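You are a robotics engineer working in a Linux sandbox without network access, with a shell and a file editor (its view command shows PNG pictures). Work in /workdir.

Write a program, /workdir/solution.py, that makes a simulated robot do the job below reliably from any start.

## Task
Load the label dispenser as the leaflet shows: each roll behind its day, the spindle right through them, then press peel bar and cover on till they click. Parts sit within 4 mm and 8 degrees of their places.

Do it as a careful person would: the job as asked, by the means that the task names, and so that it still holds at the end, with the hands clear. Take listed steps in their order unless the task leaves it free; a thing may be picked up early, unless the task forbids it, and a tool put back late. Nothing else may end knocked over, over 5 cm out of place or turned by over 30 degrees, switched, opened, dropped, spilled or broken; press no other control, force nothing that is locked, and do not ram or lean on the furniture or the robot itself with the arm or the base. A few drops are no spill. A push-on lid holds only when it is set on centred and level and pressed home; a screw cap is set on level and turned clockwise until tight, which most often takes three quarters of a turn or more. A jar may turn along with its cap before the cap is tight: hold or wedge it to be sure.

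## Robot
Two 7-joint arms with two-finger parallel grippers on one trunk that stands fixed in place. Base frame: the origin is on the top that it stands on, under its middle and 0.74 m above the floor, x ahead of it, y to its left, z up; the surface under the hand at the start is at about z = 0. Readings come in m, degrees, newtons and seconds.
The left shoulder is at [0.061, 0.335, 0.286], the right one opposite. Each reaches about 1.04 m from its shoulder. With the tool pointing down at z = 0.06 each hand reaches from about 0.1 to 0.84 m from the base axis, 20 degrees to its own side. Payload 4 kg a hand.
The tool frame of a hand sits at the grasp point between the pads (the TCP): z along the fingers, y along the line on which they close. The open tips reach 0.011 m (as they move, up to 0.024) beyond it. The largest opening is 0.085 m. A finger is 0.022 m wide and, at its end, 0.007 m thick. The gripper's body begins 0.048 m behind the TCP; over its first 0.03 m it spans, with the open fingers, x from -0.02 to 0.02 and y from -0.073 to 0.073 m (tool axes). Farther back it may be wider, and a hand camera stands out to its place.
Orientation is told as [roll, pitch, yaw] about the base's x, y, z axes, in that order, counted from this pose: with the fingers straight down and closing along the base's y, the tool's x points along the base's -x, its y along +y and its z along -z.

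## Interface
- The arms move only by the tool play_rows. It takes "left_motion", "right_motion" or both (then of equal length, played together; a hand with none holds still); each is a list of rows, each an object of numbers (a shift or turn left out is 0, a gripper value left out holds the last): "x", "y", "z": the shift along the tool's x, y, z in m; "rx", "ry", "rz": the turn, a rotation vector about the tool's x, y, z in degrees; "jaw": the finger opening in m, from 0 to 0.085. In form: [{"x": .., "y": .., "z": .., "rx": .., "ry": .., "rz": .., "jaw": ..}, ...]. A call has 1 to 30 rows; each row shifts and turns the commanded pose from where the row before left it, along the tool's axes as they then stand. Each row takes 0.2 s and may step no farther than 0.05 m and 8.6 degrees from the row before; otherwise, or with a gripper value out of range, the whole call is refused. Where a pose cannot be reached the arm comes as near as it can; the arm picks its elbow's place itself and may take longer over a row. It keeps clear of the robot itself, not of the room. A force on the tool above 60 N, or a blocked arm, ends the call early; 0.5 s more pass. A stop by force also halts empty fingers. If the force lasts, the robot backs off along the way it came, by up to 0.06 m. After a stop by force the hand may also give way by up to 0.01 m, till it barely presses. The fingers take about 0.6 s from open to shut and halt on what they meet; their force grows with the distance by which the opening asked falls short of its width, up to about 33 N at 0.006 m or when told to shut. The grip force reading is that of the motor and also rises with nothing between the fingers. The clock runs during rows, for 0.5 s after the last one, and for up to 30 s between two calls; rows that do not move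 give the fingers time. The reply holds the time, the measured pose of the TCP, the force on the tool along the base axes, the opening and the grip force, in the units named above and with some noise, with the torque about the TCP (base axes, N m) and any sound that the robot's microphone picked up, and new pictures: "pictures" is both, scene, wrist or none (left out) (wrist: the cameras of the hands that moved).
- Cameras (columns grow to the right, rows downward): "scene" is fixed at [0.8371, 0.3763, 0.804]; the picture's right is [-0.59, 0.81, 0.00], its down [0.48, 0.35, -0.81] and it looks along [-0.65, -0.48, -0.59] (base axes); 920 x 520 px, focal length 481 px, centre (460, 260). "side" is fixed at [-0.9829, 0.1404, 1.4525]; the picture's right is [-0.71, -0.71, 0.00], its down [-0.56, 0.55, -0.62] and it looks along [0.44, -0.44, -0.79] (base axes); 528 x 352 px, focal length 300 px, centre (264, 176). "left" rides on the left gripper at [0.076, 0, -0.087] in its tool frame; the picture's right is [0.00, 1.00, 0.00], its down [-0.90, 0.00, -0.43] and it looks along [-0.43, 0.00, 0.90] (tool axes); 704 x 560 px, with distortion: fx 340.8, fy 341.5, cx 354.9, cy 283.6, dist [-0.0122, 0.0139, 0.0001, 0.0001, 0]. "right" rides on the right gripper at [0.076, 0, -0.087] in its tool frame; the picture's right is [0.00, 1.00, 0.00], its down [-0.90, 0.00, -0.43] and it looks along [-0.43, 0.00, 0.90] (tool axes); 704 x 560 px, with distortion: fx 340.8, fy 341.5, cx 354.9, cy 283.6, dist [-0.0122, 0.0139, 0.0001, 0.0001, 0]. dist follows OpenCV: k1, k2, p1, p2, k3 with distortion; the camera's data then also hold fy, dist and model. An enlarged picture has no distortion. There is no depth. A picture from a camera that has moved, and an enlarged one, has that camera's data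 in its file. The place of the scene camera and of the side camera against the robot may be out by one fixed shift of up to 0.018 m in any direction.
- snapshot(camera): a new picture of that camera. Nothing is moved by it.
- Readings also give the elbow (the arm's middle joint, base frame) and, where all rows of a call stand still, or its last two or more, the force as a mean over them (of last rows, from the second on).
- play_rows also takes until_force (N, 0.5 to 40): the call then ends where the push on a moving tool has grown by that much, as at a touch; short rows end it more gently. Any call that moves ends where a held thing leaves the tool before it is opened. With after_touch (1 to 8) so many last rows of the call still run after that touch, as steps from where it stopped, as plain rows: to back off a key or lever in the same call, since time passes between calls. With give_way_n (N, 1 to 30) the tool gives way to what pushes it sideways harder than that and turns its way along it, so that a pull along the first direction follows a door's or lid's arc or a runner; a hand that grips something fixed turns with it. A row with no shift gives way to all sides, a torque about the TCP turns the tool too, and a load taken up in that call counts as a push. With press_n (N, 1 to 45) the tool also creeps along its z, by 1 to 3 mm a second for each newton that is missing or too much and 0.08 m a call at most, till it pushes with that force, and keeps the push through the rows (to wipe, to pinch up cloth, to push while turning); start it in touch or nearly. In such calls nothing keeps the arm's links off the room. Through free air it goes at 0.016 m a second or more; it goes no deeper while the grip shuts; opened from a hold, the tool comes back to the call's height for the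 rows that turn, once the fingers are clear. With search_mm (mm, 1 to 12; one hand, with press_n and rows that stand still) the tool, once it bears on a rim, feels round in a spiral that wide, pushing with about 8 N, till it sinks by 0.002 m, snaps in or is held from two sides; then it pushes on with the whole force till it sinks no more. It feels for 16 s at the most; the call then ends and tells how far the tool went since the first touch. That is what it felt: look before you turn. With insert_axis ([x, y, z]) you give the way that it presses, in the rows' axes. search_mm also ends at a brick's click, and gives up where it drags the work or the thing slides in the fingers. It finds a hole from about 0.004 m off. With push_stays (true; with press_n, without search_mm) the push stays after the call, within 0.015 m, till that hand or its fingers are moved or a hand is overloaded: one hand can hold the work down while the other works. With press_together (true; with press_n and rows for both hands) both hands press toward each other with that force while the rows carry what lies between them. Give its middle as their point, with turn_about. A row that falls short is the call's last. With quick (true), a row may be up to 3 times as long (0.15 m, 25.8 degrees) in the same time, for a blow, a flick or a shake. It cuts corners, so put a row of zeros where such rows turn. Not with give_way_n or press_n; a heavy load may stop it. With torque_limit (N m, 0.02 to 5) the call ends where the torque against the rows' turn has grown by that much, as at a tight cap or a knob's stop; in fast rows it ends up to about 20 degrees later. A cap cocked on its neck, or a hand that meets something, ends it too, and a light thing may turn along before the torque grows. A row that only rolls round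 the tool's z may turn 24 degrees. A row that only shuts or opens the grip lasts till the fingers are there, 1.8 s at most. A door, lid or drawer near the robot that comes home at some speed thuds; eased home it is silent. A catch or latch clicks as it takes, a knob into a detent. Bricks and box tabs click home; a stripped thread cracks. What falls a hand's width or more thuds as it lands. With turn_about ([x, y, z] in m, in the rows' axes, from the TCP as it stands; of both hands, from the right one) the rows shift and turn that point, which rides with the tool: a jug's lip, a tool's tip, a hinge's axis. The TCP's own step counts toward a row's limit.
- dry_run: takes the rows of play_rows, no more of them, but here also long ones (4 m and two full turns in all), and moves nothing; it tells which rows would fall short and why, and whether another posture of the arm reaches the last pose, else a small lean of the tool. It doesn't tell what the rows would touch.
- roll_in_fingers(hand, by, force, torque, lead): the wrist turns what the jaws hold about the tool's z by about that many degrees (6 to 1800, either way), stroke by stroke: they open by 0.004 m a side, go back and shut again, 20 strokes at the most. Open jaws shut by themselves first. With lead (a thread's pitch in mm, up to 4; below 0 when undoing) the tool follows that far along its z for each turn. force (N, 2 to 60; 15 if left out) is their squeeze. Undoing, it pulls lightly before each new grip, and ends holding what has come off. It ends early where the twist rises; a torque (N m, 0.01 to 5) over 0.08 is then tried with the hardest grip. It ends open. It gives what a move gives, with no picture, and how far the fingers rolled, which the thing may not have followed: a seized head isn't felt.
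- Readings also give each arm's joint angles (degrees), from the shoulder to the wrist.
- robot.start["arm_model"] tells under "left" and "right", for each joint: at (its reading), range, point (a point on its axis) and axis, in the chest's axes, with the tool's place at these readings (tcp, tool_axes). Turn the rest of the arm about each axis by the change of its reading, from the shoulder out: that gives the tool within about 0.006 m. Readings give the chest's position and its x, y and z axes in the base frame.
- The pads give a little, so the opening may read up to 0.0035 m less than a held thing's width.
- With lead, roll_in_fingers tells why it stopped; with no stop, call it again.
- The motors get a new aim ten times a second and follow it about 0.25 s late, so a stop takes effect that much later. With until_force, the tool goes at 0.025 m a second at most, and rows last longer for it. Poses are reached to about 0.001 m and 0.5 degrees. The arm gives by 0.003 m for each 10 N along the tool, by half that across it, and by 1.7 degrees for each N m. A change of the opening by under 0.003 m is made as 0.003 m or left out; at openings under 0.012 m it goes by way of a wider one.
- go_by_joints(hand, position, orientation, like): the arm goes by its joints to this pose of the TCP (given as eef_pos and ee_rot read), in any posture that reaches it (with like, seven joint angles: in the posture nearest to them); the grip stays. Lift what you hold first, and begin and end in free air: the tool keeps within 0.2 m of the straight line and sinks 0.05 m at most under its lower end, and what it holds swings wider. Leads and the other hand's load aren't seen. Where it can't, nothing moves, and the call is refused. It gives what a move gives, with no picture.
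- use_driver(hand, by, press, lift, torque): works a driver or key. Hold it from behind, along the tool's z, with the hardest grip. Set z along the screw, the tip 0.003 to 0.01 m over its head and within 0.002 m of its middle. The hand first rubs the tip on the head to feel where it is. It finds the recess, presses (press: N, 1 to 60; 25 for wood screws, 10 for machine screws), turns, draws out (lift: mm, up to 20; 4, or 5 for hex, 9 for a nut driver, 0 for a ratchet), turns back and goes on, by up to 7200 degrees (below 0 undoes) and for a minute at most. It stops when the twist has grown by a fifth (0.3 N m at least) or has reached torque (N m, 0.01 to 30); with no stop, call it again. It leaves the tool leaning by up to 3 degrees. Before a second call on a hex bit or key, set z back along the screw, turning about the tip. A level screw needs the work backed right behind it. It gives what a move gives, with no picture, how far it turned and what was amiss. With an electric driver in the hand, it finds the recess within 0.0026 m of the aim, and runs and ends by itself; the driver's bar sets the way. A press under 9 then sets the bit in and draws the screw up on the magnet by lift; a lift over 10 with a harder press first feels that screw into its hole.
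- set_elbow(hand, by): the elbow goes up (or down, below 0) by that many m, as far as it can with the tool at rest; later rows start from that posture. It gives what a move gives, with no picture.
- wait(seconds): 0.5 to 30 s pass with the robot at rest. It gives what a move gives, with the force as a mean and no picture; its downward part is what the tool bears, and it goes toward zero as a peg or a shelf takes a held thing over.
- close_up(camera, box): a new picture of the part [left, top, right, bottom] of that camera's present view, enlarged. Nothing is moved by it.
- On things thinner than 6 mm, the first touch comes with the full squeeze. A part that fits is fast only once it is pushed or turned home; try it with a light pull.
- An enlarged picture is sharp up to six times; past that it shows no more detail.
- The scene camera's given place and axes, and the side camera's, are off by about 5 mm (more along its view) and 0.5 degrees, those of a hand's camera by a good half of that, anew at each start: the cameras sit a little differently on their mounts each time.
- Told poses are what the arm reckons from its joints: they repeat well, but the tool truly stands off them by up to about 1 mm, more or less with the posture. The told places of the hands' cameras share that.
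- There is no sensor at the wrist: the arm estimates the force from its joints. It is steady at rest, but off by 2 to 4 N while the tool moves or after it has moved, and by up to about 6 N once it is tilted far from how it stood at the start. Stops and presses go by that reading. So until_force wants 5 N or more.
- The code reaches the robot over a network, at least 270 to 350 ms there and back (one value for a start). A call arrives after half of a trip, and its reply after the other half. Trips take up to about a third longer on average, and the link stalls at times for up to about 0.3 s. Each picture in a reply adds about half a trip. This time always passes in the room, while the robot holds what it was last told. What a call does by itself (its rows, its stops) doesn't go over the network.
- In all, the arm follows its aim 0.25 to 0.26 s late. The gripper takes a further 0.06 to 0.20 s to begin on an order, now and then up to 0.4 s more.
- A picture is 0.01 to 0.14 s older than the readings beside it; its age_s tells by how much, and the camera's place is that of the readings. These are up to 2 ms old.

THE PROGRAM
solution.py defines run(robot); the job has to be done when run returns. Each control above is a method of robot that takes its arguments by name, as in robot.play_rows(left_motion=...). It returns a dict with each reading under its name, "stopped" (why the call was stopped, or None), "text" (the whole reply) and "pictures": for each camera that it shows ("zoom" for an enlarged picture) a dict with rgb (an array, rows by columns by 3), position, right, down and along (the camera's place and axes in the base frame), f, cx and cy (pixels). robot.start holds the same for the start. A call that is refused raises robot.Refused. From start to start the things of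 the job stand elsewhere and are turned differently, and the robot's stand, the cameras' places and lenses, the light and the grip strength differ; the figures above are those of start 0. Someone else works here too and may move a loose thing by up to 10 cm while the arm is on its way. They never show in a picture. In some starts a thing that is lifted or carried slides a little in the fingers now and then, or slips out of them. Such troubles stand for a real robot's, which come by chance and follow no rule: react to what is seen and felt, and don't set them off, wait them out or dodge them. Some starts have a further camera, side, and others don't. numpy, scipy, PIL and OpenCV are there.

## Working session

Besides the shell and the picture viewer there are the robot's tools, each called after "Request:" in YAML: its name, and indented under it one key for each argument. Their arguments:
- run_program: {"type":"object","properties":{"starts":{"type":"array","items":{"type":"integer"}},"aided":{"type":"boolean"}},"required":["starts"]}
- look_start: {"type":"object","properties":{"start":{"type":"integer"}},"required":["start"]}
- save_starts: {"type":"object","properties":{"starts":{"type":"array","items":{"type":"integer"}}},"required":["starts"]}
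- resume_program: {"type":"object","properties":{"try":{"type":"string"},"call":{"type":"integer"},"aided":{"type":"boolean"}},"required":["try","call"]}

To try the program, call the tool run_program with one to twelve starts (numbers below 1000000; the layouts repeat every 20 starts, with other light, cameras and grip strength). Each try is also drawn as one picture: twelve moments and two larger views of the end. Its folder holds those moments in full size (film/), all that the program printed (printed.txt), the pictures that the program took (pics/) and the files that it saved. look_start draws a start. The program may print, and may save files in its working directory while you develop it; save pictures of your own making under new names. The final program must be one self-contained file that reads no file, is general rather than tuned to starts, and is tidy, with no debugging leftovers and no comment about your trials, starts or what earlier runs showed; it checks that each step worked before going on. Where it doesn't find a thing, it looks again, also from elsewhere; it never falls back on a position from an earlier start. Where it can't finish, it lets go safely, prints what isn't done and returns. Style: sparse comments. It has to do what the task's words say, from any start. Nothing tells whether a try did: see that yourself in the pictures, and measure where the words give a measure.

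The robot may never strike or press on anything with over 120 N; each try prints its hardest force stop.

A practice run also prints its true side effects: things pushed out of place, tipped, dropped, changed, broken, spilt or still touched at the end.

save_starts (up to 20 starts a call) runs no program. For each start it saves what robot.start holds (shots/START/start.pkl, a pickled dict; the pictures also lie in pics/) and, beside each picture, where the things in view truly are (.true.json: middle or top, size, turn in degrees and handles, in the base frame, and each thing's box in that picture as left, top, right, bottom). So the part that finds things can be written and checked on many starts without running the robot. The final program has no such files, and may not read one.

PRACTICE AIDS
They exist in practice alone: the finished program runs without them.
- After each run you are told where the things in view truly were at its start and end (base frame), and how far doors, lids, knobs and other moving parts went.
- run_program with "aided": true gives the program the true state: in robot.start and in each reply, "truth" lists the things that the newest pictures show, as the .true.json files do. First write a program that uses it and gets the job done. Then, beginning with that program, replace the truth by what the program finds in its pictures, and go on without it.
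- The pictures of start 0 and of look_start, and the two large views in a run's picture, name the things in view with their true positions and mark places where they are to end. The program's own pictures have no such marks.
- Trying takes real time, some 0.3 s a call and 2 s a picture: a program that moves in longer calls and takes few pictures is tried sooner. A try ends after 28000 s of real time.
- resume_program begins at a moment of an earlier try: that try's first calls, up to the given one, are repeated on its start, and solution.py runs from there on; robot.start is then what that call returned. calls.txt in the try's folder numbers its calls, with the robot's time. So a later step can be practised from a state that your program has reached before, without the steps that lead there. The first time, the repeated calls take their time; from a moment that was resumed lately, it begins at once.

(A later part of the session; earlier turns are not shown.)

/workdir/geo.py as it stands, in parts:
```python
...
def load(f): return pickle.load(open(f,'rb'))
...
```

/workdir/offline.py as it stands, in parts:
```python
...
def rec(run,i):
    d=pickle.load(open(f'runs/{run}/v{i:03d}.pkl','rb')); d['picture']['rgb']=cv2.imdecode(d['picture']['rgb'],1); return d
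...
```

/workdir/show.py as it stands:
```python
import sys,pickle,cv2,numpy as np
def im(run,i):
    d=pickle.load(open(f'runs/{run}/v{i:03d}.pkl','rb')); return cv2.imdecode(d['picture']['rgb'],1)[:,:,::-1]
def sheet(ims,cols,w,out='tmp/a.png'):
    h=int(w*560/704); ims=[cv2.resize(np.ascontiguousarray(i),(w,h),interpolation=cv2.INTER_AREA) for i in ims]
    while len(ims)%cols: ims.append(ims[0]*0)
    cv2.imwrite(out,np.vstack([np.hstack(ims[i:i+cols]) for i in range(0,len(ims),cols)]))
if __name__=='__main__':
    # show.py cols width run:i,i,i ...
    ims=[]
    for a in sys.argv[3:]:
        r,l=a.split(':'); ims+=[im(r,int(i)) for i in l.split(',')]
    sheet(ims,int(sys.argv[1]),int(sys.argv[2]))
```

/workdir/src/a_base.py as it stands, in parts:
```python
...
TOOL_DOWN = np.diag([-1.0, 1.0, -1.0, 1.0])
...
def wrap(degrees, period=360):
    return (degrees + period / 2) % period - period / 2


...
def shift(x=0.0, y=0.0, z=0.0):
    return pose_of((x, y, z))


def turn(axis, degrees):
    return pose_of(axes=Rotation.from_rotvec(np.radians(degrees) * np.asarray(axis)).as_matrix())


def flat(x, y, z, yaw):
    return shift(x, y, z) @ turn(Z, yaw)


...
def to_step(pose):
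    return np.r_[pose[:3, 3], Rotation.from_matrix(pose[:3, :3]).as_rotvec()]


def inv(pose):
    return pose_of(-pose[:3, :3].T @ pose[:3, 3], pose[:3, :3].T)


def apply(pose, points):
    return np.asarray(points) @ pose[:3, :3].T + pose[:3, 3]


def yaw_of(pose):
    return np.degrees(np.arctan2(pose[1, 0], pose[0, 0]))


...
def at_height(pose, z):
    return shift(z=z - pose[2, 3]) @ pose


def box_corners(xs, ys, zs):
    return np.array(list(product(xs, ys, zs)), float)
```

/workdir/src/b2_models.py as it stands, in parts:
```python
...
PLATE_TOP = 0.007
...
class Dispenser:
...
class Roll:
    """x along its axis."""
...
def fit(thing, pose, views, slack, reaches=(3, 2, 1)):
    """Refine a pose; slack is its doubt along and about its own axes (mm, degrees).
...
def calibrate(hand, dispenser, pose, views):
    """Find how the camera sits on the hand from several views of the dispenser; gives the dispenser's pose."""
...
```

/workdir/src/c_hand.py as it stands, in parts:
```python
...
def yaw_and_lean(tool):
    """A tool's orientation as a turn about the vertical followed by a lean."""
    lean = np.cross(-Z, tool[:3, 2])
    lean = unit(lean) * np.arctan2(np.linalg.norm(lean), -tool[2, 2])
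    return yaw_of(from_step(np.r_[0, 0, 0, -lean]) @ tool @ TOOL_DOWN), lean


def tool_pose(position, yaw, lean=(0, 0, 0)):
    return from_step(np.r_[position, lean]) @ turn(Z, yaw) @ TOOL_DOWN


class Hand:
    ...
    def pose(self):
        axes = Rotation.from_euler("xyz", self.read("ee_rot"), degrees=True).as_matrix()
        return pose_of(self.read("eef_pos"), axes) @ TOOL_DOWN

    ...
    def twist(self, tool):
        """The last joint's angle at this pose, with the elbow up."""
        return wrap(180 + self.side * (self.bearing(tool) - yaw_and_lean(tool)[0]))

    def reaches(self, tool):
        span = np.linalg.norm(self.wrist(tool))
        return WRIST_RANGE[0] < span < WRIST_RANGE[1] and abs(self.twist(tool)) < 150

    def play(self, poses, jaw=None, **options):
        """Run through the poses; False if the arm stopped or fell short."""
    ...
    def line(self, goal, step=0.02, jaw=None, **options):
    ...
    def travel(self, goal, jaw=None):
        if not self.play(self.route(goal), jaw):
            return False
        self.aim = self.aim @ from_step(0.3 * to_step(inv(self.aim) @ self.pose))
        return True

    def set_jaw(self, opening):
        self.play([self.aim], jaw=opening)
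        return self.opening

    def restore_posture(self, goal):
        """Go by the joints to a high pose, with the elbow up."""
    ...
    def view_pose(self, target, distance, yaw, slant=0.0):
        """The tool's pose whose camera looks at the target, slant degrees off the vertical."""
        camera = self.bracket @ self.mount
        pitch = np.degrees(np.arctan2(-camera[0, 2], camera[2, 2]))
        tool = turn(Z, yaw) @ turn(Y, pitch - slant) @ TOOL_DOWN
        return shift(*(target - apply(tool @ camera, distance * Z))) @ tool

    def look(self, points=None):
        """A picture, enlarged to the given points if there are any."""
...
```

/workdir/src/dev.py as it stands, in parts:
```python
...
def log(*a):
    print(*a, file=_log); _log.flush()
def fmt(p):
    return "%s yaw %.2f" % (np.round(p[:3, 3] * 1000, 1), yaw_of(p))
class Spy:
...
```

```bash
cd /workdir && python3 - <<'E'
import json,glob,numpy as np
for s in (12,14):
    for f in glob.glob(f'shots/{s}/pics/*.true.json'):
        d=json.load(open(f))
        for t in (d if isinstance(d,list) else d.get('things',d)):
            if t['name'][:4] in('rins','pipe'): print(s,t)
E
cat > src/t_mech.py <<'E'


def grip_at(pose, above, lean=0, pitch=0, flip=0, along=0):
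    return pose @ shift(along) @ turn(X, lean) @ turn(Y, pitch) @ turn(Z, flip) @ shift(z=above) @ TOOL_DOWN


def like_yaw(pose, yaw):
    return pose if abs(wrap(yaw_of(pose) - yaw)) < 90 else pose @ turn(Z, 180)


def true_pose(robot, name, dyaw=0):
    t = robot.truth[name]
    return flat(*t['centre'], t['yaw'] + dyaw)


def see_dispenser(h, D, pose, yaw, slant=0):
    h.travel(h.view_pose(pose[:3, 3], 0.29, yaw, slant), jaw=0.085)
    v = h.look(apply(pose, box_corners((-.125, .125), (-.065, .06), (0,))))
    p, q = fit(D, pose, [v], (6, 6, 0.7, 0, 0, 2), (6, 3, 2, 1))
    log('dispenser', h.name, fmt(p), q)
    return p


def run(robot):
    robot = Spy(robot)
    L, R = Hand(robot, 'left'), Hand(robot, 'right')
    for h in (L, R):
        h.line(at_height(h.aim, max(h.aim[2, 3], 0.33)), 0.04)
    for h in (L, R):
        h.restore_posture(tool_pose([0.38, h.side * 0.42, 0.32], h.side * 90))
        h.home = h.aim
    T = robot.truth
    D = Dispenser()
    for h in (R, L):
        h.travel(h.view_pose(np.array([0.31, h.side * 0.4, 0]), 0.40, h.side * 90)); h.look()
        d = T['label dispenser']; P = flat(*d['centre'][:2], 0.007, d['yaw'])
        views = []
        for yaw, slant in ((20, 0), (190, 10), (110, 20)):
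            h.travel(h.view_pose(P[:3, 3], 0.29, h.side * yaw, slant))
            views.append(h.look(apply(P, box_corners((-.11, .11), (-.065, .04), (0,)))))
        P = calibrate(h, D, P, views)
        log('calibrated', fmt(P), to_step(h.mount))
        if h is R: h.travel(h.home)
    yc = (T['parts rest']['centre'][1] + 0.14 + T['roll board']['centre'][1] - 0.11) / 2
    W = flat(0.255, yc, PLATE_TOP, -90)
    sweep = wrap(-90 - yaw_of(P))
    best = None
    for flip in (0, 180):
        g = grip_at(shift(0, 0.0275, 0.025), 0, flip=flip)
        path = [flat(*W[:3, 3], yaw_of(P) + sweep * s) @ g for s in np.linspace(0, 1, 30)]
        worst = max(abs(L.twist(p)) for p in path + [P @ g])
        if best is None or worst < best[0]: best = (worst, g)
    g = best[1]; log('worst twist', best[0])
    L.travel(shift(z=0.09) @ P @ g, jaw=0.08)
    L.line(shift(z=0.02) @ P @ g); L.line(P @ g, 0.005, until_force=10)
    L.set_jaw(0)
    up = shift(z=0.015)
    L.line(up @ P @ g, 0.004)
    L.line(up @ flat(*W[:3, 3], yaw_of(P)) @ g, 0.008)
    n = int(abs(sweep) / 4) + 1
    L.play([up @ flat(*W[:3, 3], yaw_of(P) + sweep * s) @ g for s in np.arange(1, n + 1) / n])
    L.line(W @ g, 0.003)
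    L.set_jaw(0.08)
    L.line(shift(z=0.09) @ W @ g)
    P = see_dispenser(L, D, W, 110, 10)
    # side views of the empty dispenser
    for day in range(7):
        roll = Roll(day)
        name = roll.name.lower().replace(' ', ' label ')
        p = like_yaw(true_pose(robot, name, 90), -90)
        for lean in (0, 4, 8, 12, 15):
            g = grip_at(p, 0.012, lean=-lean, flip=180)
            if L.reaches(g): break
        L.travel(g @ shift(z=-0.075), jaw=0.068)
        v = L.look(p[:3, 3] + box_corners(*[(-.04, .04)] * 3))
        p2, q = fit(roll, p, [v], (6, 6, 1, 0, 2, 5), (4, 3, 2, 1))
        log(roll.name, 'lean', lean, fmt(p), fmt(p2), q)
        p = p2
        g = grip_at(p, 0.012, lean=-lean, flip=180)
        L.line(g @ shift(z=-0.04)); L.line(g, 0.008, until_force=10)
        L.set_jaw(0)
        held = inv(L.pose) @ p
        L.line(shift(z=0.066) @ g, 0.015)
        seat = P @ roll.seat
        goal = grip_at(seat, 0.012, flip=180)
        L.travel(shift(z=0.064) @ goal)
        v = L.look()
        p, q = fit(roll, v.tool @ held, [v], (3, 1.5, 2, 0, 3, 2), (4, 3, 2, 1))
        log('held', np.round(to_step(inv(v.tool @ held) @ p) * [1e3, 1e3, 1e3, 57.3, 57.3, 57.3], 2), q)
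        held = inv(v.tool) @ p
        P2, q = fit(D, P, [v], (2, 2, 0.5, 0, 0, 0.2), (3, 2, 1))
        log('dispenser from hover', fmt(P2), q)
        seat = P2 @ roll.seat
        goal = seat @ inv(held)
        goal = seat @ turn(X, -np.degrees(np.arctan2(*(inv(seat) @ goal)[[2, 1], 1] * np.sign((inv(seat) @ goal)[1, 1])))) @ inv(held)
        log('goal', fmt(goal), np.round(yaw_and_lean(goal)[1] * 57.3, 2))
        L.line(shift(z=0.03) @ goal, 0.012)
        L.line(shift(z=-0.003) @ goal, 0.004, until_force=6)
        log('seated at', np.round(to_step(inv(seat) @ L.pose @ held)[:3] * 1e3, 1), np.round((L.pose @ held - seat)[:3, 3] * 1e3, 1))
        L.set_jaw(0.062)
        L.line(shift(z=0.075) @ goal, 0.015)
        D.empty = False
        v = L.look()
        p, q = fit(roll, seat, [v], (3, 3, 3, 0, 3, 3), (3, 2, 1))
        log('placed', np.round(to_step(inv(seat) @ p) * [1e3, 1e3, 1e3, 57.3, 57.3, 57.3], 2), q, robot.truth[name])
    P = see_dispenser(L, D, P, 110, 10)
    L.travel(L.home)
E
cat src/a_base.py src/b_view.py src/b2_models.py src/c_hand.py src/t_mech.py src/dev.py > solution.py
```

```text
12 {'name': 'rinse pipe', 'centre': [0.52, 0.45, -0.155], 'size': [0.34, 0.032, 0.026], 'yaw': -90.0, 'tilt': 0, 'foot_top_z': [-0.168, -0.143]}
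12 {'name': 'rinse pipe', 'centre': [0.52, 0.45, -0.155], 'size': [0.34, 0.032, 0.026], 'yaw': -90.0, 'tilt': 0, 'foot_top_z': [-0.168, -0.143], 'box': [85, 382, 96, 388]}
12 {'name': 'rinse pipe', 'centre': [0.52, 0.45, -0.155], 'size': [0.34, 0.032, 0.026], 'yaw': -90.0, 'tilt': 0, 'foot_top_z': [-0.168, -0.143]}
12 {'name': 'rinse pipe', 'centre': [0.52, 0.45, -0.155], 'size': [0.34, 0.032, 0.026], 'yaw': -90.0, 'tilt': 0, 'foot_top_z': [-0.168, -0.143]}
14 {'name': 'pipe rest', 'centre': [0.52, 0.4, -0.173], 'size': [0.36, 0.05, 0.024], 'yaw': -90.0, 'tilt': 0, 'foot_top_z': [-0.185, -0.161], 'box': [54, 270, 67, 278]}
14 {'name': 'pipe rest', 'centre': [0.52, 0.4, -0.173], 'size': [0.36, 0.05, 0.024], 'yaw': -90.0, 'tilt': 0, 'foot_top_z': [-0.185, -0.161]}
14 {'name': 'pipe rest', 'centre': [0.52, 0.4, -0.173], 'size': [0.36, 0.05, 0.024], 'yaw': -90.0, 'tilt': 0, 'foot_top_z': [-0.185, -0.161]}
14 {'name': 'pipe rest', 'centre': [0.52, 0.4, -0.173], 'size': [0.36, 0.05, 0.024], 'yaw': -90.0, 'tilt': 0, 'foot_top_z': [-0.185, -0.161]}
```

Request:
run_program:
  starts: [1]
  aided: true

```text
start 1: the program ran to its end; ended at 248 s after 129 calls; force stops 0; side effects: dots thursday on the floor; picture: runs/007_start1/film.png
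truly, at the start (base frame, m): label dispenser middle [0.257, 0.014, 0.032], turned -151.0 degrees; monday label roll middle [0.257, 0.294, 0.034], turned 2.0 degrees; tuesday label roll middle [0.346, 0.213, 0.034], turned 2.0 degrees; wednesday label roll middle [0.34, 0.381, 0.034], turned 2.0 degrees; thursday label roll middle [0.259, 0.238, 0.034], turned 2.0 degrees; friday label roll middle [0.342, 0.325, 0.034], turned 2.0 degrees; saturday label roll middle [0.255, 0.35, 0.034], turned 2.0 degrees; sunday label roll middle [0.344, 0.269, 0.034], turned 2.0 degrees; roll spindle middle [0.316, -0.272, 0.021], turned 180.0 degrees; peel bar middle [0.35, -0.27, 0.023], turned -90.0 degrees; dispenser cover middle [0.417, -0.27, 0.025], turned -90.0 degrees; parts rest middle [0.375, -0.27, 0.01], turned -90.0 degrees; label dispenser leaflet middle [0.565, 0.117, 0.133], turned -79.0 degrees; roll board middle [0.3, 0.295, 0.007], turned -88.0 degrees
truly, at the end (base frame, m): label dispenser middle [0.328, 0.062, 0.032], turned -135.0 degrees; monday label roll middle [0.262, 0.154, 0.012], turned -7.0 degrees; tuesday label roll middle [0.283, 0.088, 0.034], turned 0.0 degrees; wednesday label roll middle [0.281, 0.064, 0.034], turned 178.0 degrees; thursday label roll middle [-0.502, 0.313, -0.714], turned -17.0 degrees; friday label roll middle [0.303, -0.009, 0.043], turned 64.0 degrees; saturday label roll middle [0.305, -0.104, 0.012], turned -44.0 degrees; sunday label roll middle [0.211, -0.157, 0.026], turned -129.0 degrees; roll spindle middle [0.316, -0.272, 0.021], turned -180.0 degrees; peel bar middle [0.35, -0.27, 0.023], turned -90.0 degrees; dispenser cover middle [0.417, -0.27, 0.025], turned -90.0 degrees; roll board middle [0.3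, 0.297, 0.007], turned -88.0 degrees; parts rest middle [0.375, -0.27, 0.01], turned -90.0 degrees; green t-shirt middle [0.392, -0.677, 0.044], its own corners (two of the hem, then the upper outer ends) [[0.297, -0.687, 0.005], [0.402, -0.658, 0.002], [0.312, -0.807, 0.012], [0.322, -0.617, 0.001]], the middle of its top edge [0.503, -0.71, 0.005], 12% lying open; label dispenser leaflet middle [0.565, 0.117, 0.133], turned -79.0 degrees
```

```bash
cd /workdir && grep -v "^   view" runs/007_start1/log.txt | sed -n '14,75p' | cut -c1-230
```

```text
   #19 t=53 l [259.1  14.1 188.4] [0.2, 15.2, -171.1]  F[1.2, 1.8, -0.6] w85.2 j[81, 15, 14, 115, 15, 46, -86]  
   #20 t=54 l [259.1  14.1 188.3] [0.0, 15.7, -170.2]  F[1.2, 1.8, -0.2] w85.2 j[82, 15, 14, 115, 15, 47, -88]  
   #22 t=59 l [268.2 -16.8 185.4] [0.0, 5.7, 110.2]  F[0.8, 0.1, 0.1] w85.2 j[51, 17, -8, 110, 2, 46, 9]  
calibrated [258.4  14.1   7.1] yaw -151.35 [-2.64331872e-04  1.77112755e-03  2.09934945e-03 -2.30409653e-03
 -5.79616842e-05 -1.70092799e-03]
worst twist 93.8615464284182
   #24 t=64 l [271.9 -10.4 122.3] [0.0, 0.0, 28.8]  F[2.6, 0.4, -0.1] w80.4 j[39, 29, -25, 110, 17, 44, 76]  
   #25 t=65 l [271.7  -9.8  51.7] [0.0, 0.0, 28.4]  F[0.8, 1.7, -0.9] w80.4 j[43, 37, -20, 114, 23, 33, 71]  
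   #26 t=67 l [271.6  -9.8  31.3] [0.0, 0.0, 28.4] {'until_force': 10} F[1.1, 1.0, 0.0] w80.4 j[44, 39, -19, 114, 24, 29, 70]  
   #27 t=69 l [275.4 -16.9  35.8] [-0.8, -0.1, 28.3]  F[6.0, -7.4, 4.1] w16.0 j[44, 39, -19, 113, 24, 30, 70]  
   #28 t=70 l [268.6  -3.6  39.9] [0.4, -0.2, 28.1]  F[5.0, -0.7, -10.2] w16.4 j[43, 38, -19, 115, 24, 31, 70]  
   #29 t=72 l [267.5   4.1  50.5] [0.4, 0.3, 28.7]  F[1.5, -0.2, -9.2] w16.8 j[42, 36, -21, 116, 23, 31, 71]  
   #30 t=75 l [279.9  22.2  50.5] [0.4, -0.2, 78.2]  F[2.6, 1.1, -1.5] w0.0 j[48, 33, -7, 118, 8, 28, 39] stopped in row 13 (left hand): the held thing left the tool; the commanded pose is now the measured one ['stopped in row 13 
   #31 t=77 l [280.6  23.5  47.2] [0.2, 0.8, 89.4]  F[-6.1, 1.3, 34.3] w0.0 j[50, 33, -4, 119, 4, 26, 32]  
   #32 t=80 l [280.8  23.6  47. ] [0.1, 0.8, 89.6]  F[2.2, 0.6, -0.7] w80.0 j[50, 33, -4, 119, 4, 26, 32]  
   #33 t=81 l [284.3  30.7 107.8] [0.1, -0.6, 90.6]  F[2.9, 0.7, -1.1] w80.0 j[49, 26, -5, 115, 4, 38, 32]  
   #34 t=84 l [255.4  24.2 188.9] [-0.6, 15.3, 109.8]  F[0.5, 0.7, -0.1] w84.8 j[48, 7, -5, 125, -5, 31, 19]  
dispenser left [255.   27.5   7. ] yaw -90.00 0.0
   #36 t=88 l [274.5 295.7 119.3] [11.9, -0.1, 92.0]  F[1.9, 0.1, -1.9] w68.0 j[13, 15, 8, 132, -5, 43, 87]  
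Monday roll lean 12 [257. 295.  34.] yaw -88.00 [257.4 294.4  36.2] yaw -87.85 0.9464285714285714
   #38 t=89 l [268.  294.1  87. ] [12.0, -0.1, 92.0]  F[2.6, 1.3, -1.4] w68.0 j[12, 20, 7, 136, -7, 35, 88]  
   #39 t=92 l [259.5 294.6  48. ] [12.0, -0.1, 92.0] {'until_force': 10} F[2.2, 1.4, -0.6] w68.0 j[10, 27, 5, 139, -9, 24, 90]  
   #40 t=94 l [259.7 294.5  47.9] [11.9, -0.1, 92.0]  F[2.4, 1.2, -0.4] w52.4 j[10, 27, 5, 139, -9, 24, 90]  
   #41 t=96 l [260.5 294.3 114. ] [11.9, -0.1, 92.0]  F[2.0, 1.6, -2.0] w52.4 j[12, 15, 7, 135, -5, 41, 86]  
   #42 t=98 l [282.7 117.5 109.7] [0.0, -0.2, 90.0]  F[0.4, 1.8, -0.1] w52.4 j[46, 19, 3, 128, -1, 33, 48]  
held [-0.83 -0.59 -0.42 -0.    0.08 -0.11] 0.918918918918919
dispenser from hover [255.   27.5   7. ] yaw -90.00 0.0
goal [282.  117.7  46.5] yaw -90.06 [-0.1  0.   0. ]
   #44 t=100 l [281.9 117.7  76.4] [-0.1, 0.2, 90.0]  F[1.5, 1.8, 1.0] w52.4 j[45, 24, 2, 130, -2, 25, 49]  
   #45 t=103 l [281.7 117.2  48.4] [-0.1, 0.2, 90.0] {'until_force': 6} F[2.2, 1.0, 0.8] w52.4 j[44, 28, 1, 132, -2, 19, 49] stopped in row 9 (left hand): the force on the tool changed by as much as was asked; the commanded pose n
seated at [ 0.5 -0.2  1.9] [-0.2 -0.5  1.9]
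   #46 t=104 l [281.9 117.1  48.4] [-0.1, 0.2, 90.0]  F[2.6, 0.7, -0.3] w62.0 j[44, 28, 1, 132, -2, 19, 49]  
   #47 t=106 l [282.7 117.9 122. ] [-0.2, 0.2, 90.0]  F[1.5, 1.0, -0.1] w62.0 j[44, 17, 1, 127, -1, 35, 47]  
placed [ 1.15 -1.97 -0.91  0.   -0.94  2.49] 0.0 {'name': 'monday label roll', 'centre': [0.262, 0.154, 0.012], 'size': [0.052, 0.052, 0.024], 'yaw': -7.0, 'tilt': 0, 'foot_top_z': [0.0, 0.024]}
   #49 t=109 l [347.  213.8 120.7] [0.2, 0.0, 91.7]  F[1.5, 1.1, -1.4] w68.0 j[25, 17, 4, 126, -2, 35, 68]  
Tuesday roll lean 0 [346. 214.  34.] yaw -88.00 [346.1 214.   36.4] yaw -87.85 0.9017857142857143
   #51 t=111 l [346.  214.5  88.4] [0.0, -0.4, 92.2]  F[1.7, 1.9, -0.6] w68.0 j[25, 22, 3, 129, -2, 28, 68]  
   #52 t=113 l [346.5 213.9  48.4] [-0.1, -0.4, 92.2] {'until_force': 10} F[1.3, 1.8, 0.0] w68.0 j[24, 28, 2, 131, -2, 19, 68]  
   #53 t=115 l [346.5 213.9  48.6] [-0.1, -0.4, 92.2]  F[1.0, 1.7, 0.1] w51.6 j[24, 28, 2, 131, -2, 19, 68]  
   #54 t=117 l [346.7 214.3 114.7] [-0.1, -0.4, 92.2]  F[2.8, 0.0, -2.0] w51.6 j[26, 18, 5, 127, -2, 34, 68]  
   #55 t=119 l [282.4  88.7 110.3] [-0.1, -0.2, 90.1]  F[1.6, 1.3, -0.7] w51.6 j[48, 20, 1, 124, 0, 34, 43]  
held [ 0.13  0.1  -0.39  0.    0.59 -0.46] 0.8648648648648649
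dispenser from hover [255.   27.5   7. ] yaw -90.00 0.0
goal [281.9  88.4  46.6] yaw -89.49 [-0.44 -0.    0.  ]
   #57 t=122 l [281.4  89.1  76.6] [0.0, 0.7, 90.5]  F[2.1, 1.3, -1.0] w51.6 j[48, 25, 2, 127, -3, 26, 46]  
   #58 t=124 l [282.7  88.4  48.7] [0.0, 0.7, 90.5] {'until_force': 6} F[1.9, 1.3, 0.6] w51.6 j[48, 29, 1, 128, -3, 21, 46] stopped in row 9 (left hand): the force on the tool changed by as much as was asked; the commanded pose no
seated at [0.  0.8 2.1] [ 0.8 -0.   2.1]
   #59 t=126 l [282.8  88.3  48.7] [0.0, 0.7, 90.5]  F[2.2, 0.8, -0.2] w62.4 j[48, 29, 1, 128, -3, 21, 46]  
   #60 t=128 l [281.3  88.1 122.1] [0.1, 0.3, 90.5]  F[2.2, 0.5, -1.3] w62.4 j[49, 19, 2, 124, -1, 36, 44]  
placed [ 1.06  2.71  1.82  0.    0.21 -0.06] 0.8392857142857143 {'name': 'tuesday label roll', 'centre': [0.284, 0.087, 0.034], 'size': [0.052, 0.052, 0.024], 'yaw': -180.0, 'tilt': 90, 'foot_top_z': [0.008, 0.061]}
   #62 t=132 l [338.7 382.2 122.1] [0.2, -0.1, 91.9]  F[2.9, 0.8, -0.2] w68.4 j[0, 14, 12, 131, -5, 34, 105]  
Wednesday roll lean 0 [339. 382.  34.] yaw -88.00 [339.8 381.2  36.2] yaw -87.91 0.8928571428571429
   #64 t=133 l [339.  380.9  88.9] [0.0, -0.4, 92.3]  F[3.1, 1.2, -0.6] w68.4 j[-1, 20, 11, 134, -7, 26, 106]  
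   #65 t=136 l [339.1 381.   48.2] [0.0, -0.4, 92.4] {'until_force': 10} F[1.7, -0.8, -0.9] w68.4 j[-4, 27, 7, 136, -10, 16, 108]  
   #66 t=138 l [339.3 381.   48.7] [-0.1, -0.4, 92.3]  F[1.8, -0.7, -1.0] w51.6 j[-4, 27, 7, 136, -10, 16, 108]  
   #67 t=140 l [338.9 381.1 114.6] [-0.1, -0.4, 92.4]  F[1.3, 1.9, -1.1] w51.6 j[0, 15, 11, 132, -5, 32, 103]  
   #68 t=143 l [281.   57.7 109.5] [-0.1, -0.1, 90.2]  F[2.3, -0.1, -1.9] w51.6 j[55, 23, 5, 120, -3, 36, 42]  
held [-0.7  -0.73 -0.34 -0.   -0.03 -0.49] 0.8904109589041096
dispenser from hover [255.   27.5   7. ] yaw -90.00 0.0
goal [281.9  57.   46.9] yaw -89.30 [ 0.27  0.   -0.  ]
   #70 t=145 l [281.6  57.1  76.3] [0.0, -0.3, 90.7]  F[2.3, 0.1, -0.5] w51.6 j[54, 27, 4, 122, -4, 30, 42]  
   #71 t=148 l [281.8  57.1  48.8] [0.0, -0.3, 90.7] {'until_force': 6} F[2.3, 0.3, 0.4] w51.6 j[53, 31, 4, 123, -4, 25, 42] stopped in row 9 (left hand): the force on the tool changed by as much as was asked; the commanded pose n
```

View /workdir/runs/007_start1/film.png

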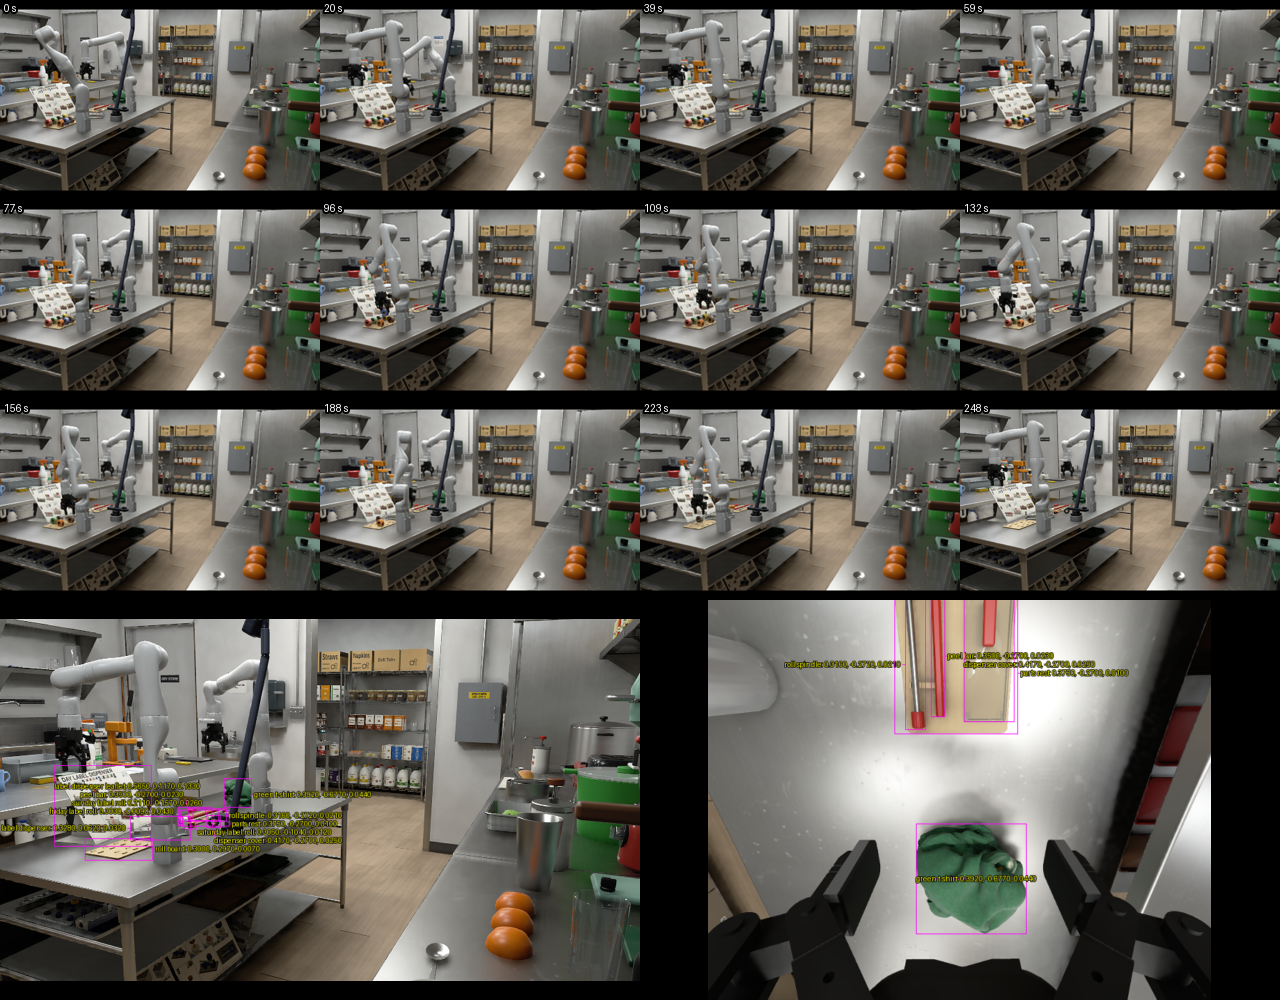

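```bash
cd /workdir && python3 - <<'E'
from offline import *
for i in range(5,12):
    d=rec('007_start1',i); print(i,d['truth']['label dispenser'])
E
sed -n 20,32p runs/007_start1/calls.txt | cut -c1-200; python3 show.py 3 500 007_start1:7,8,9
```

```text
5 {'name': 'label dispenser', 'centre': [0.257, 0.014, 0.032], 'size': [0.234, 0.126, 0.063], 'yaw': -151.0, 'tilt': 0, 'foot_top_z': [0.0, 0.063]}
6 {'name': 'label dispenser', 'centre': [0.257, 0.014, 0.032], 'size': [0.234, 0.126, 0.063], 'yaw': -151.0, 'tilt': 0, 'foot_top_z': [0.0, 0.063]}
7 {'name': 'label dispenser', 'centre': [0.257, 0.014, 0.032], 'size': [0.234, 0.126, 0.063], 'yaw': -151.0, 'tilt': 0, 'foot_top_z': [0.0, 0.063]}
8 {'name': 'label dispenser', 'centre': [0.257, 0.014, 0.032], 'size': [0.234, 0.126, 0.063], 'yaw': -151.0, 'tilt': 0, 'foot_top_z': [0.0, 0.063]}
9 {'name': 'label dispenser', 'centre': [0.328, 0.062, 0.032], 'size': [0.234, 0.126, 0.063], 'yaw': -135.0, 'tilt': 0, 'foot_top_z': [0.0, 0.063]}
10 {'name': 'label dispenser', 'centre': [0.328, 0.062, 0.032], 'size': [0.234, 0.126, 0.063], 'yaw': -135.0, 'tilt': 0, 'foot_top_z': [0.0, 0.063]}
11 {'name': 'label dispenser', 'centre': [0.328, 0.062, 0.032], 'size': [0.234, 0.126, 0.063], 'yaw': -135.0, 'tilt': 0, 'foot_top_z': [0.0, 0.063]}
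20 54.3 s play_rows
21 54.6 s close_up
22 58.9 s play_rows
23 59.2 s close_up
24 63.7 s play_rows
25 65.3 s play_rows
26 67.0 s play_rows
27 68.6 s play_rows
28 70.2 s play_rows
29 71.6 s play_rows
30 75.0 s play_rows
31 77.2 s play_rows
32 79.6 s play_rows
```

View /workdir/tmp/a.png

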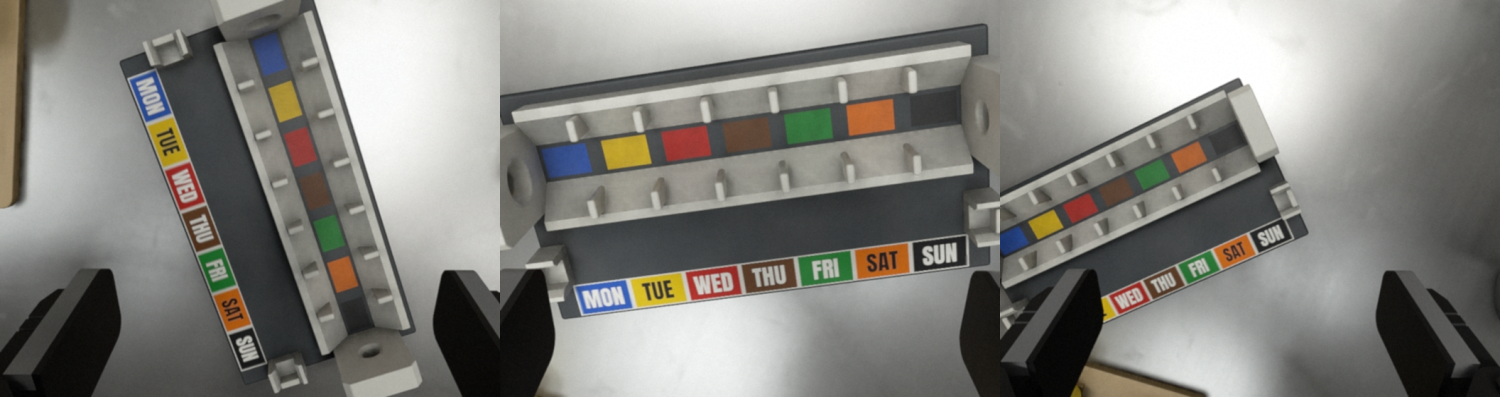

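```bash
cd /workdir && cat > solution.py <<'E'
def run(robot):
    r = robot.snapshot(camera='left')
    print([t for t in r['truth'] if t['name']=='label dispenser'])
E
```

```text
(no output)
```

Request:
resume_program:
  try: "007_start1"
  call: 24
  aided: true

```text
start 1: the program ran to its end; ended at 64 s after 1 calls; force stops 0; side effects: none; picture: runs/008_start1/film.png
truly, at the start (base frame, m): label dispenser middle [0.257, 0.014, 0.032], turned -151.0 degrees; monday label roll middle [0.257, 0.294, 0.034], turned 2.0 degrees; tuesday label roll middle [0.346, 0.213, 0.034], turned 2.0 degrees; wednesday label roll middle [0.34, 0.381, 0.034], turned 2.0 degrees; thursday label roll middle [0.259, 0.238, 0.034], turned 2.0 degrees; friday label roll middle [0.342, 0.325, 0.034], turned 2.0 degrees; saturday label roll middle [0.255, 0.35, 0.034], turned 2.0 degrees; sunday label roll middle [0.344, 0.269, 0.034], turned 2.0 degrees; roll spindle middle [0.316, -0.272, 0.021], turned 180.0 degrees; peel bar middle [0.35, -0.27, 0.023], turned -90.0 degrees; dispenser cover middle [0.417, -0.27, 0.025], turned -90.0 degrees; parts rest middle [0.375, -0.27, 0.01], turned -90.0 degrees; label dispenser leaflet middle [0.565, 0.117, 0.133], turned -79.0 degrees; roll board middle [0.3, 0.295, 0.007], turned -88.0 degrees
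truly, at the end (base frame, m): label dispenser middle [0.257, 0.014, 0.032], turned -151.0 degrees; monday label roll middle [0.257, 0.294, 0.034], turned 2.0 degrees; tuesday label roll middle [0.346, 0.213, 0.034], turned 2.0 degrees; wednesday label roll middle [0.34, 0.381, 0.034], turned 2.0 degrees; thursday label roll middle [0.259, 0.238, 0.034], turned 2.0 degrees; friday label roll middle [0.342, 0.325, 0.034], turned 2.0 degrees; saturday label roll middle [0.255, 0.35, 0.034], turned 2.0 degrees; sunday label roll middle [0.344, 0.269, 0.034], turned 2.0 degrees; roll spindle middle [0.316, -0.272, 0.021], turned 180.0 degrees; peel bar middle [0.35, -0.27, 0.023], turned -90.0 degrees; dispenser cover middle [0.417, -0.27, 0.025], turned -90.0 degrees; parts rest middle [0.375, -0.27, 0.01], turned -90.0 degrees; label dispenser leaflet middle [0.565, 0.117, 0.133], turned -79.0 degrees; roll board middle [0.3, 0.295, 0.007], turned -88.0 degrees; scrap dish middle [0.185, -0.16, -0.172], turned -90.0 degrees; green t-shirt middle [0.392, -0.677, 0.044], its own corners (two of the hem, then the upper outer ends) [[0.297, -0.687, 0.005], [0.402, -0.658, 0.002], [0.312, -0.807, 0.012], [0.322, -0.617, 0.001]], the middle of its top edge [0.503, -0.71, 0.005], 12% lying open
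[{'name': 'label dispenser', 'centre': [0.257, 0.014, 0.032], 'size': [0.234, 0.126, 0.063], 'yaw': -151.0, 'tilt': 0, 'foot_top_z': [0.0, 0.063]}]
```

```bash
cd /workdir && cat > solution.py <<'E'
def run(robot):
    r = robot.snapshot(camera='left')
    print([t for t in r['truth'] if t['name']=='label dispenser'])
    for j in (0.066,0.058,0.05,0.0):
        r = robot.play_rows(left_motion=[{'jaw':j}],pictures='wrist')
        print(r['left_gripper_width'],r['left_contact_force'],[(t['centre'],t['yaw']) for t in r['truth'] if t['name']=='label dispenser'])
E
```

```text
(no output)
```

Request:
resume_program:
  try: "007_start1"
  call: 26
  aided: true

```text
start 1: the program ran to its end; ended at 74 s after 5 calls; force stops 0; side effects: dots base is still touched; picture: runs/009_start1/film.png
truly, at the start (base frame, m): label dispenser middle [0.257, 0.014, 0.032], turned -151.0 degrees; monday label roll middle [0.257, 0.294, 0.034], turned 2.0 degrees; tuesday label roll middle [0.346, 0.213, 0.034], turned 2.0 degrees; wednesday label roll middle [0.34, 0.381, 0.034], turned 2.0 degrees; thursday label roll middle [0.259, 0.238, 0.034], turned 2.0 degrees; friday label roll middle [0.342, 0.325, 0.034], turned 2.0 degrees; saturday label roll middle [0.255, 0.35, 0.034], turned 2.0 degrees; sunday label roll middle [0.344, 0.269, 0.034], turned 2.0 degrees; roll spindle middle [0.316, -0.272, 0.021], turned 180.0 degrees; peel bar middle [0.35, -0.27, 0.023], turned -90.0 degrees; dispenser cover middle [0.417, -0.27, 0.025], turned -90.0 degrees; parts rest middle [0.375, -0.27, 0.01], turned -90.0 degrees; label dispenser leaflet middle [0.565, 0.117, 0.133], turned -79.0 degrees; roll board middle [0.3, 0.295, 0.007], turned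 -88.0 degrees
truly, at the end (base frame, m): label dispenser middle [0.335, 0.019, 0.032], turned -154.0 degrees; monday label roll middle [0.257, 0.294, 0.034], turned 2.0 degrees; tuesday label roll middle [0.346, 0.213, 0.034], turned 2.0 degrees; wednesday label roll middle [0.34, 0.381, 0.034], turned 2.0 degrees; thursday label roll middle [0.259, 0.238, 0.034], turned 2.0 degrees; friday label roll middle [0.342, 0.325, 0.034], turned 2.0 degrees; saturday label roll middle [0.255, 0.35, 0.034], turned 2.0 degrees; sunday label roll middle [0.344, 0.269, 0.034], turned 2.0 degrees; roll spindle middle [0.316, -0.272, 0.021], turned 180.0 degrees; peel bar middle [0.35, -0.27, 0.023], turned -90.0 degrees; dispenser cover middle [0.417, -0.27, 0.025], turned -90.0 degrees; scrap dish middle [0.185, -0.16, -0.172], turned -90.0 degrees; parts rest middle [0.375, -0.27, 0.01], turned -90.0 degrees; roll board middle [0.3, 0.295, 0.007], turned -88.0 degrees; label dispenser leaflet middle [0.565, 0.117, 0.133], turned -79.0 degrees; pump jar middle [0.19, -0.33, -0.133], turned -90.0 degrees
[{'name': 'label dispenser', 'centre': [0.339, 0.011, 0.032], 'size': [0.234, 0.126, 0.063], 'yaw': -150.0, 'tilt': 0, 'foot_top_z': [0.0, 0.063]}]
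0.0664 [1.0, 1.2, 0.0] [([0.339, 0.011, 0.032], -150.0)]
0.0584 [1.0, 1.1, 0.1] [([0.339, 0.011, 0.032], -150.0)]
0.0508 [2.4, -1.7, 0.3] [([0.339, 0.011, 0.032], -150.0)]
0.016 [5.3, -4.2, 4.6] [([0.335, 0.019, 0.032], -154.0)]
```

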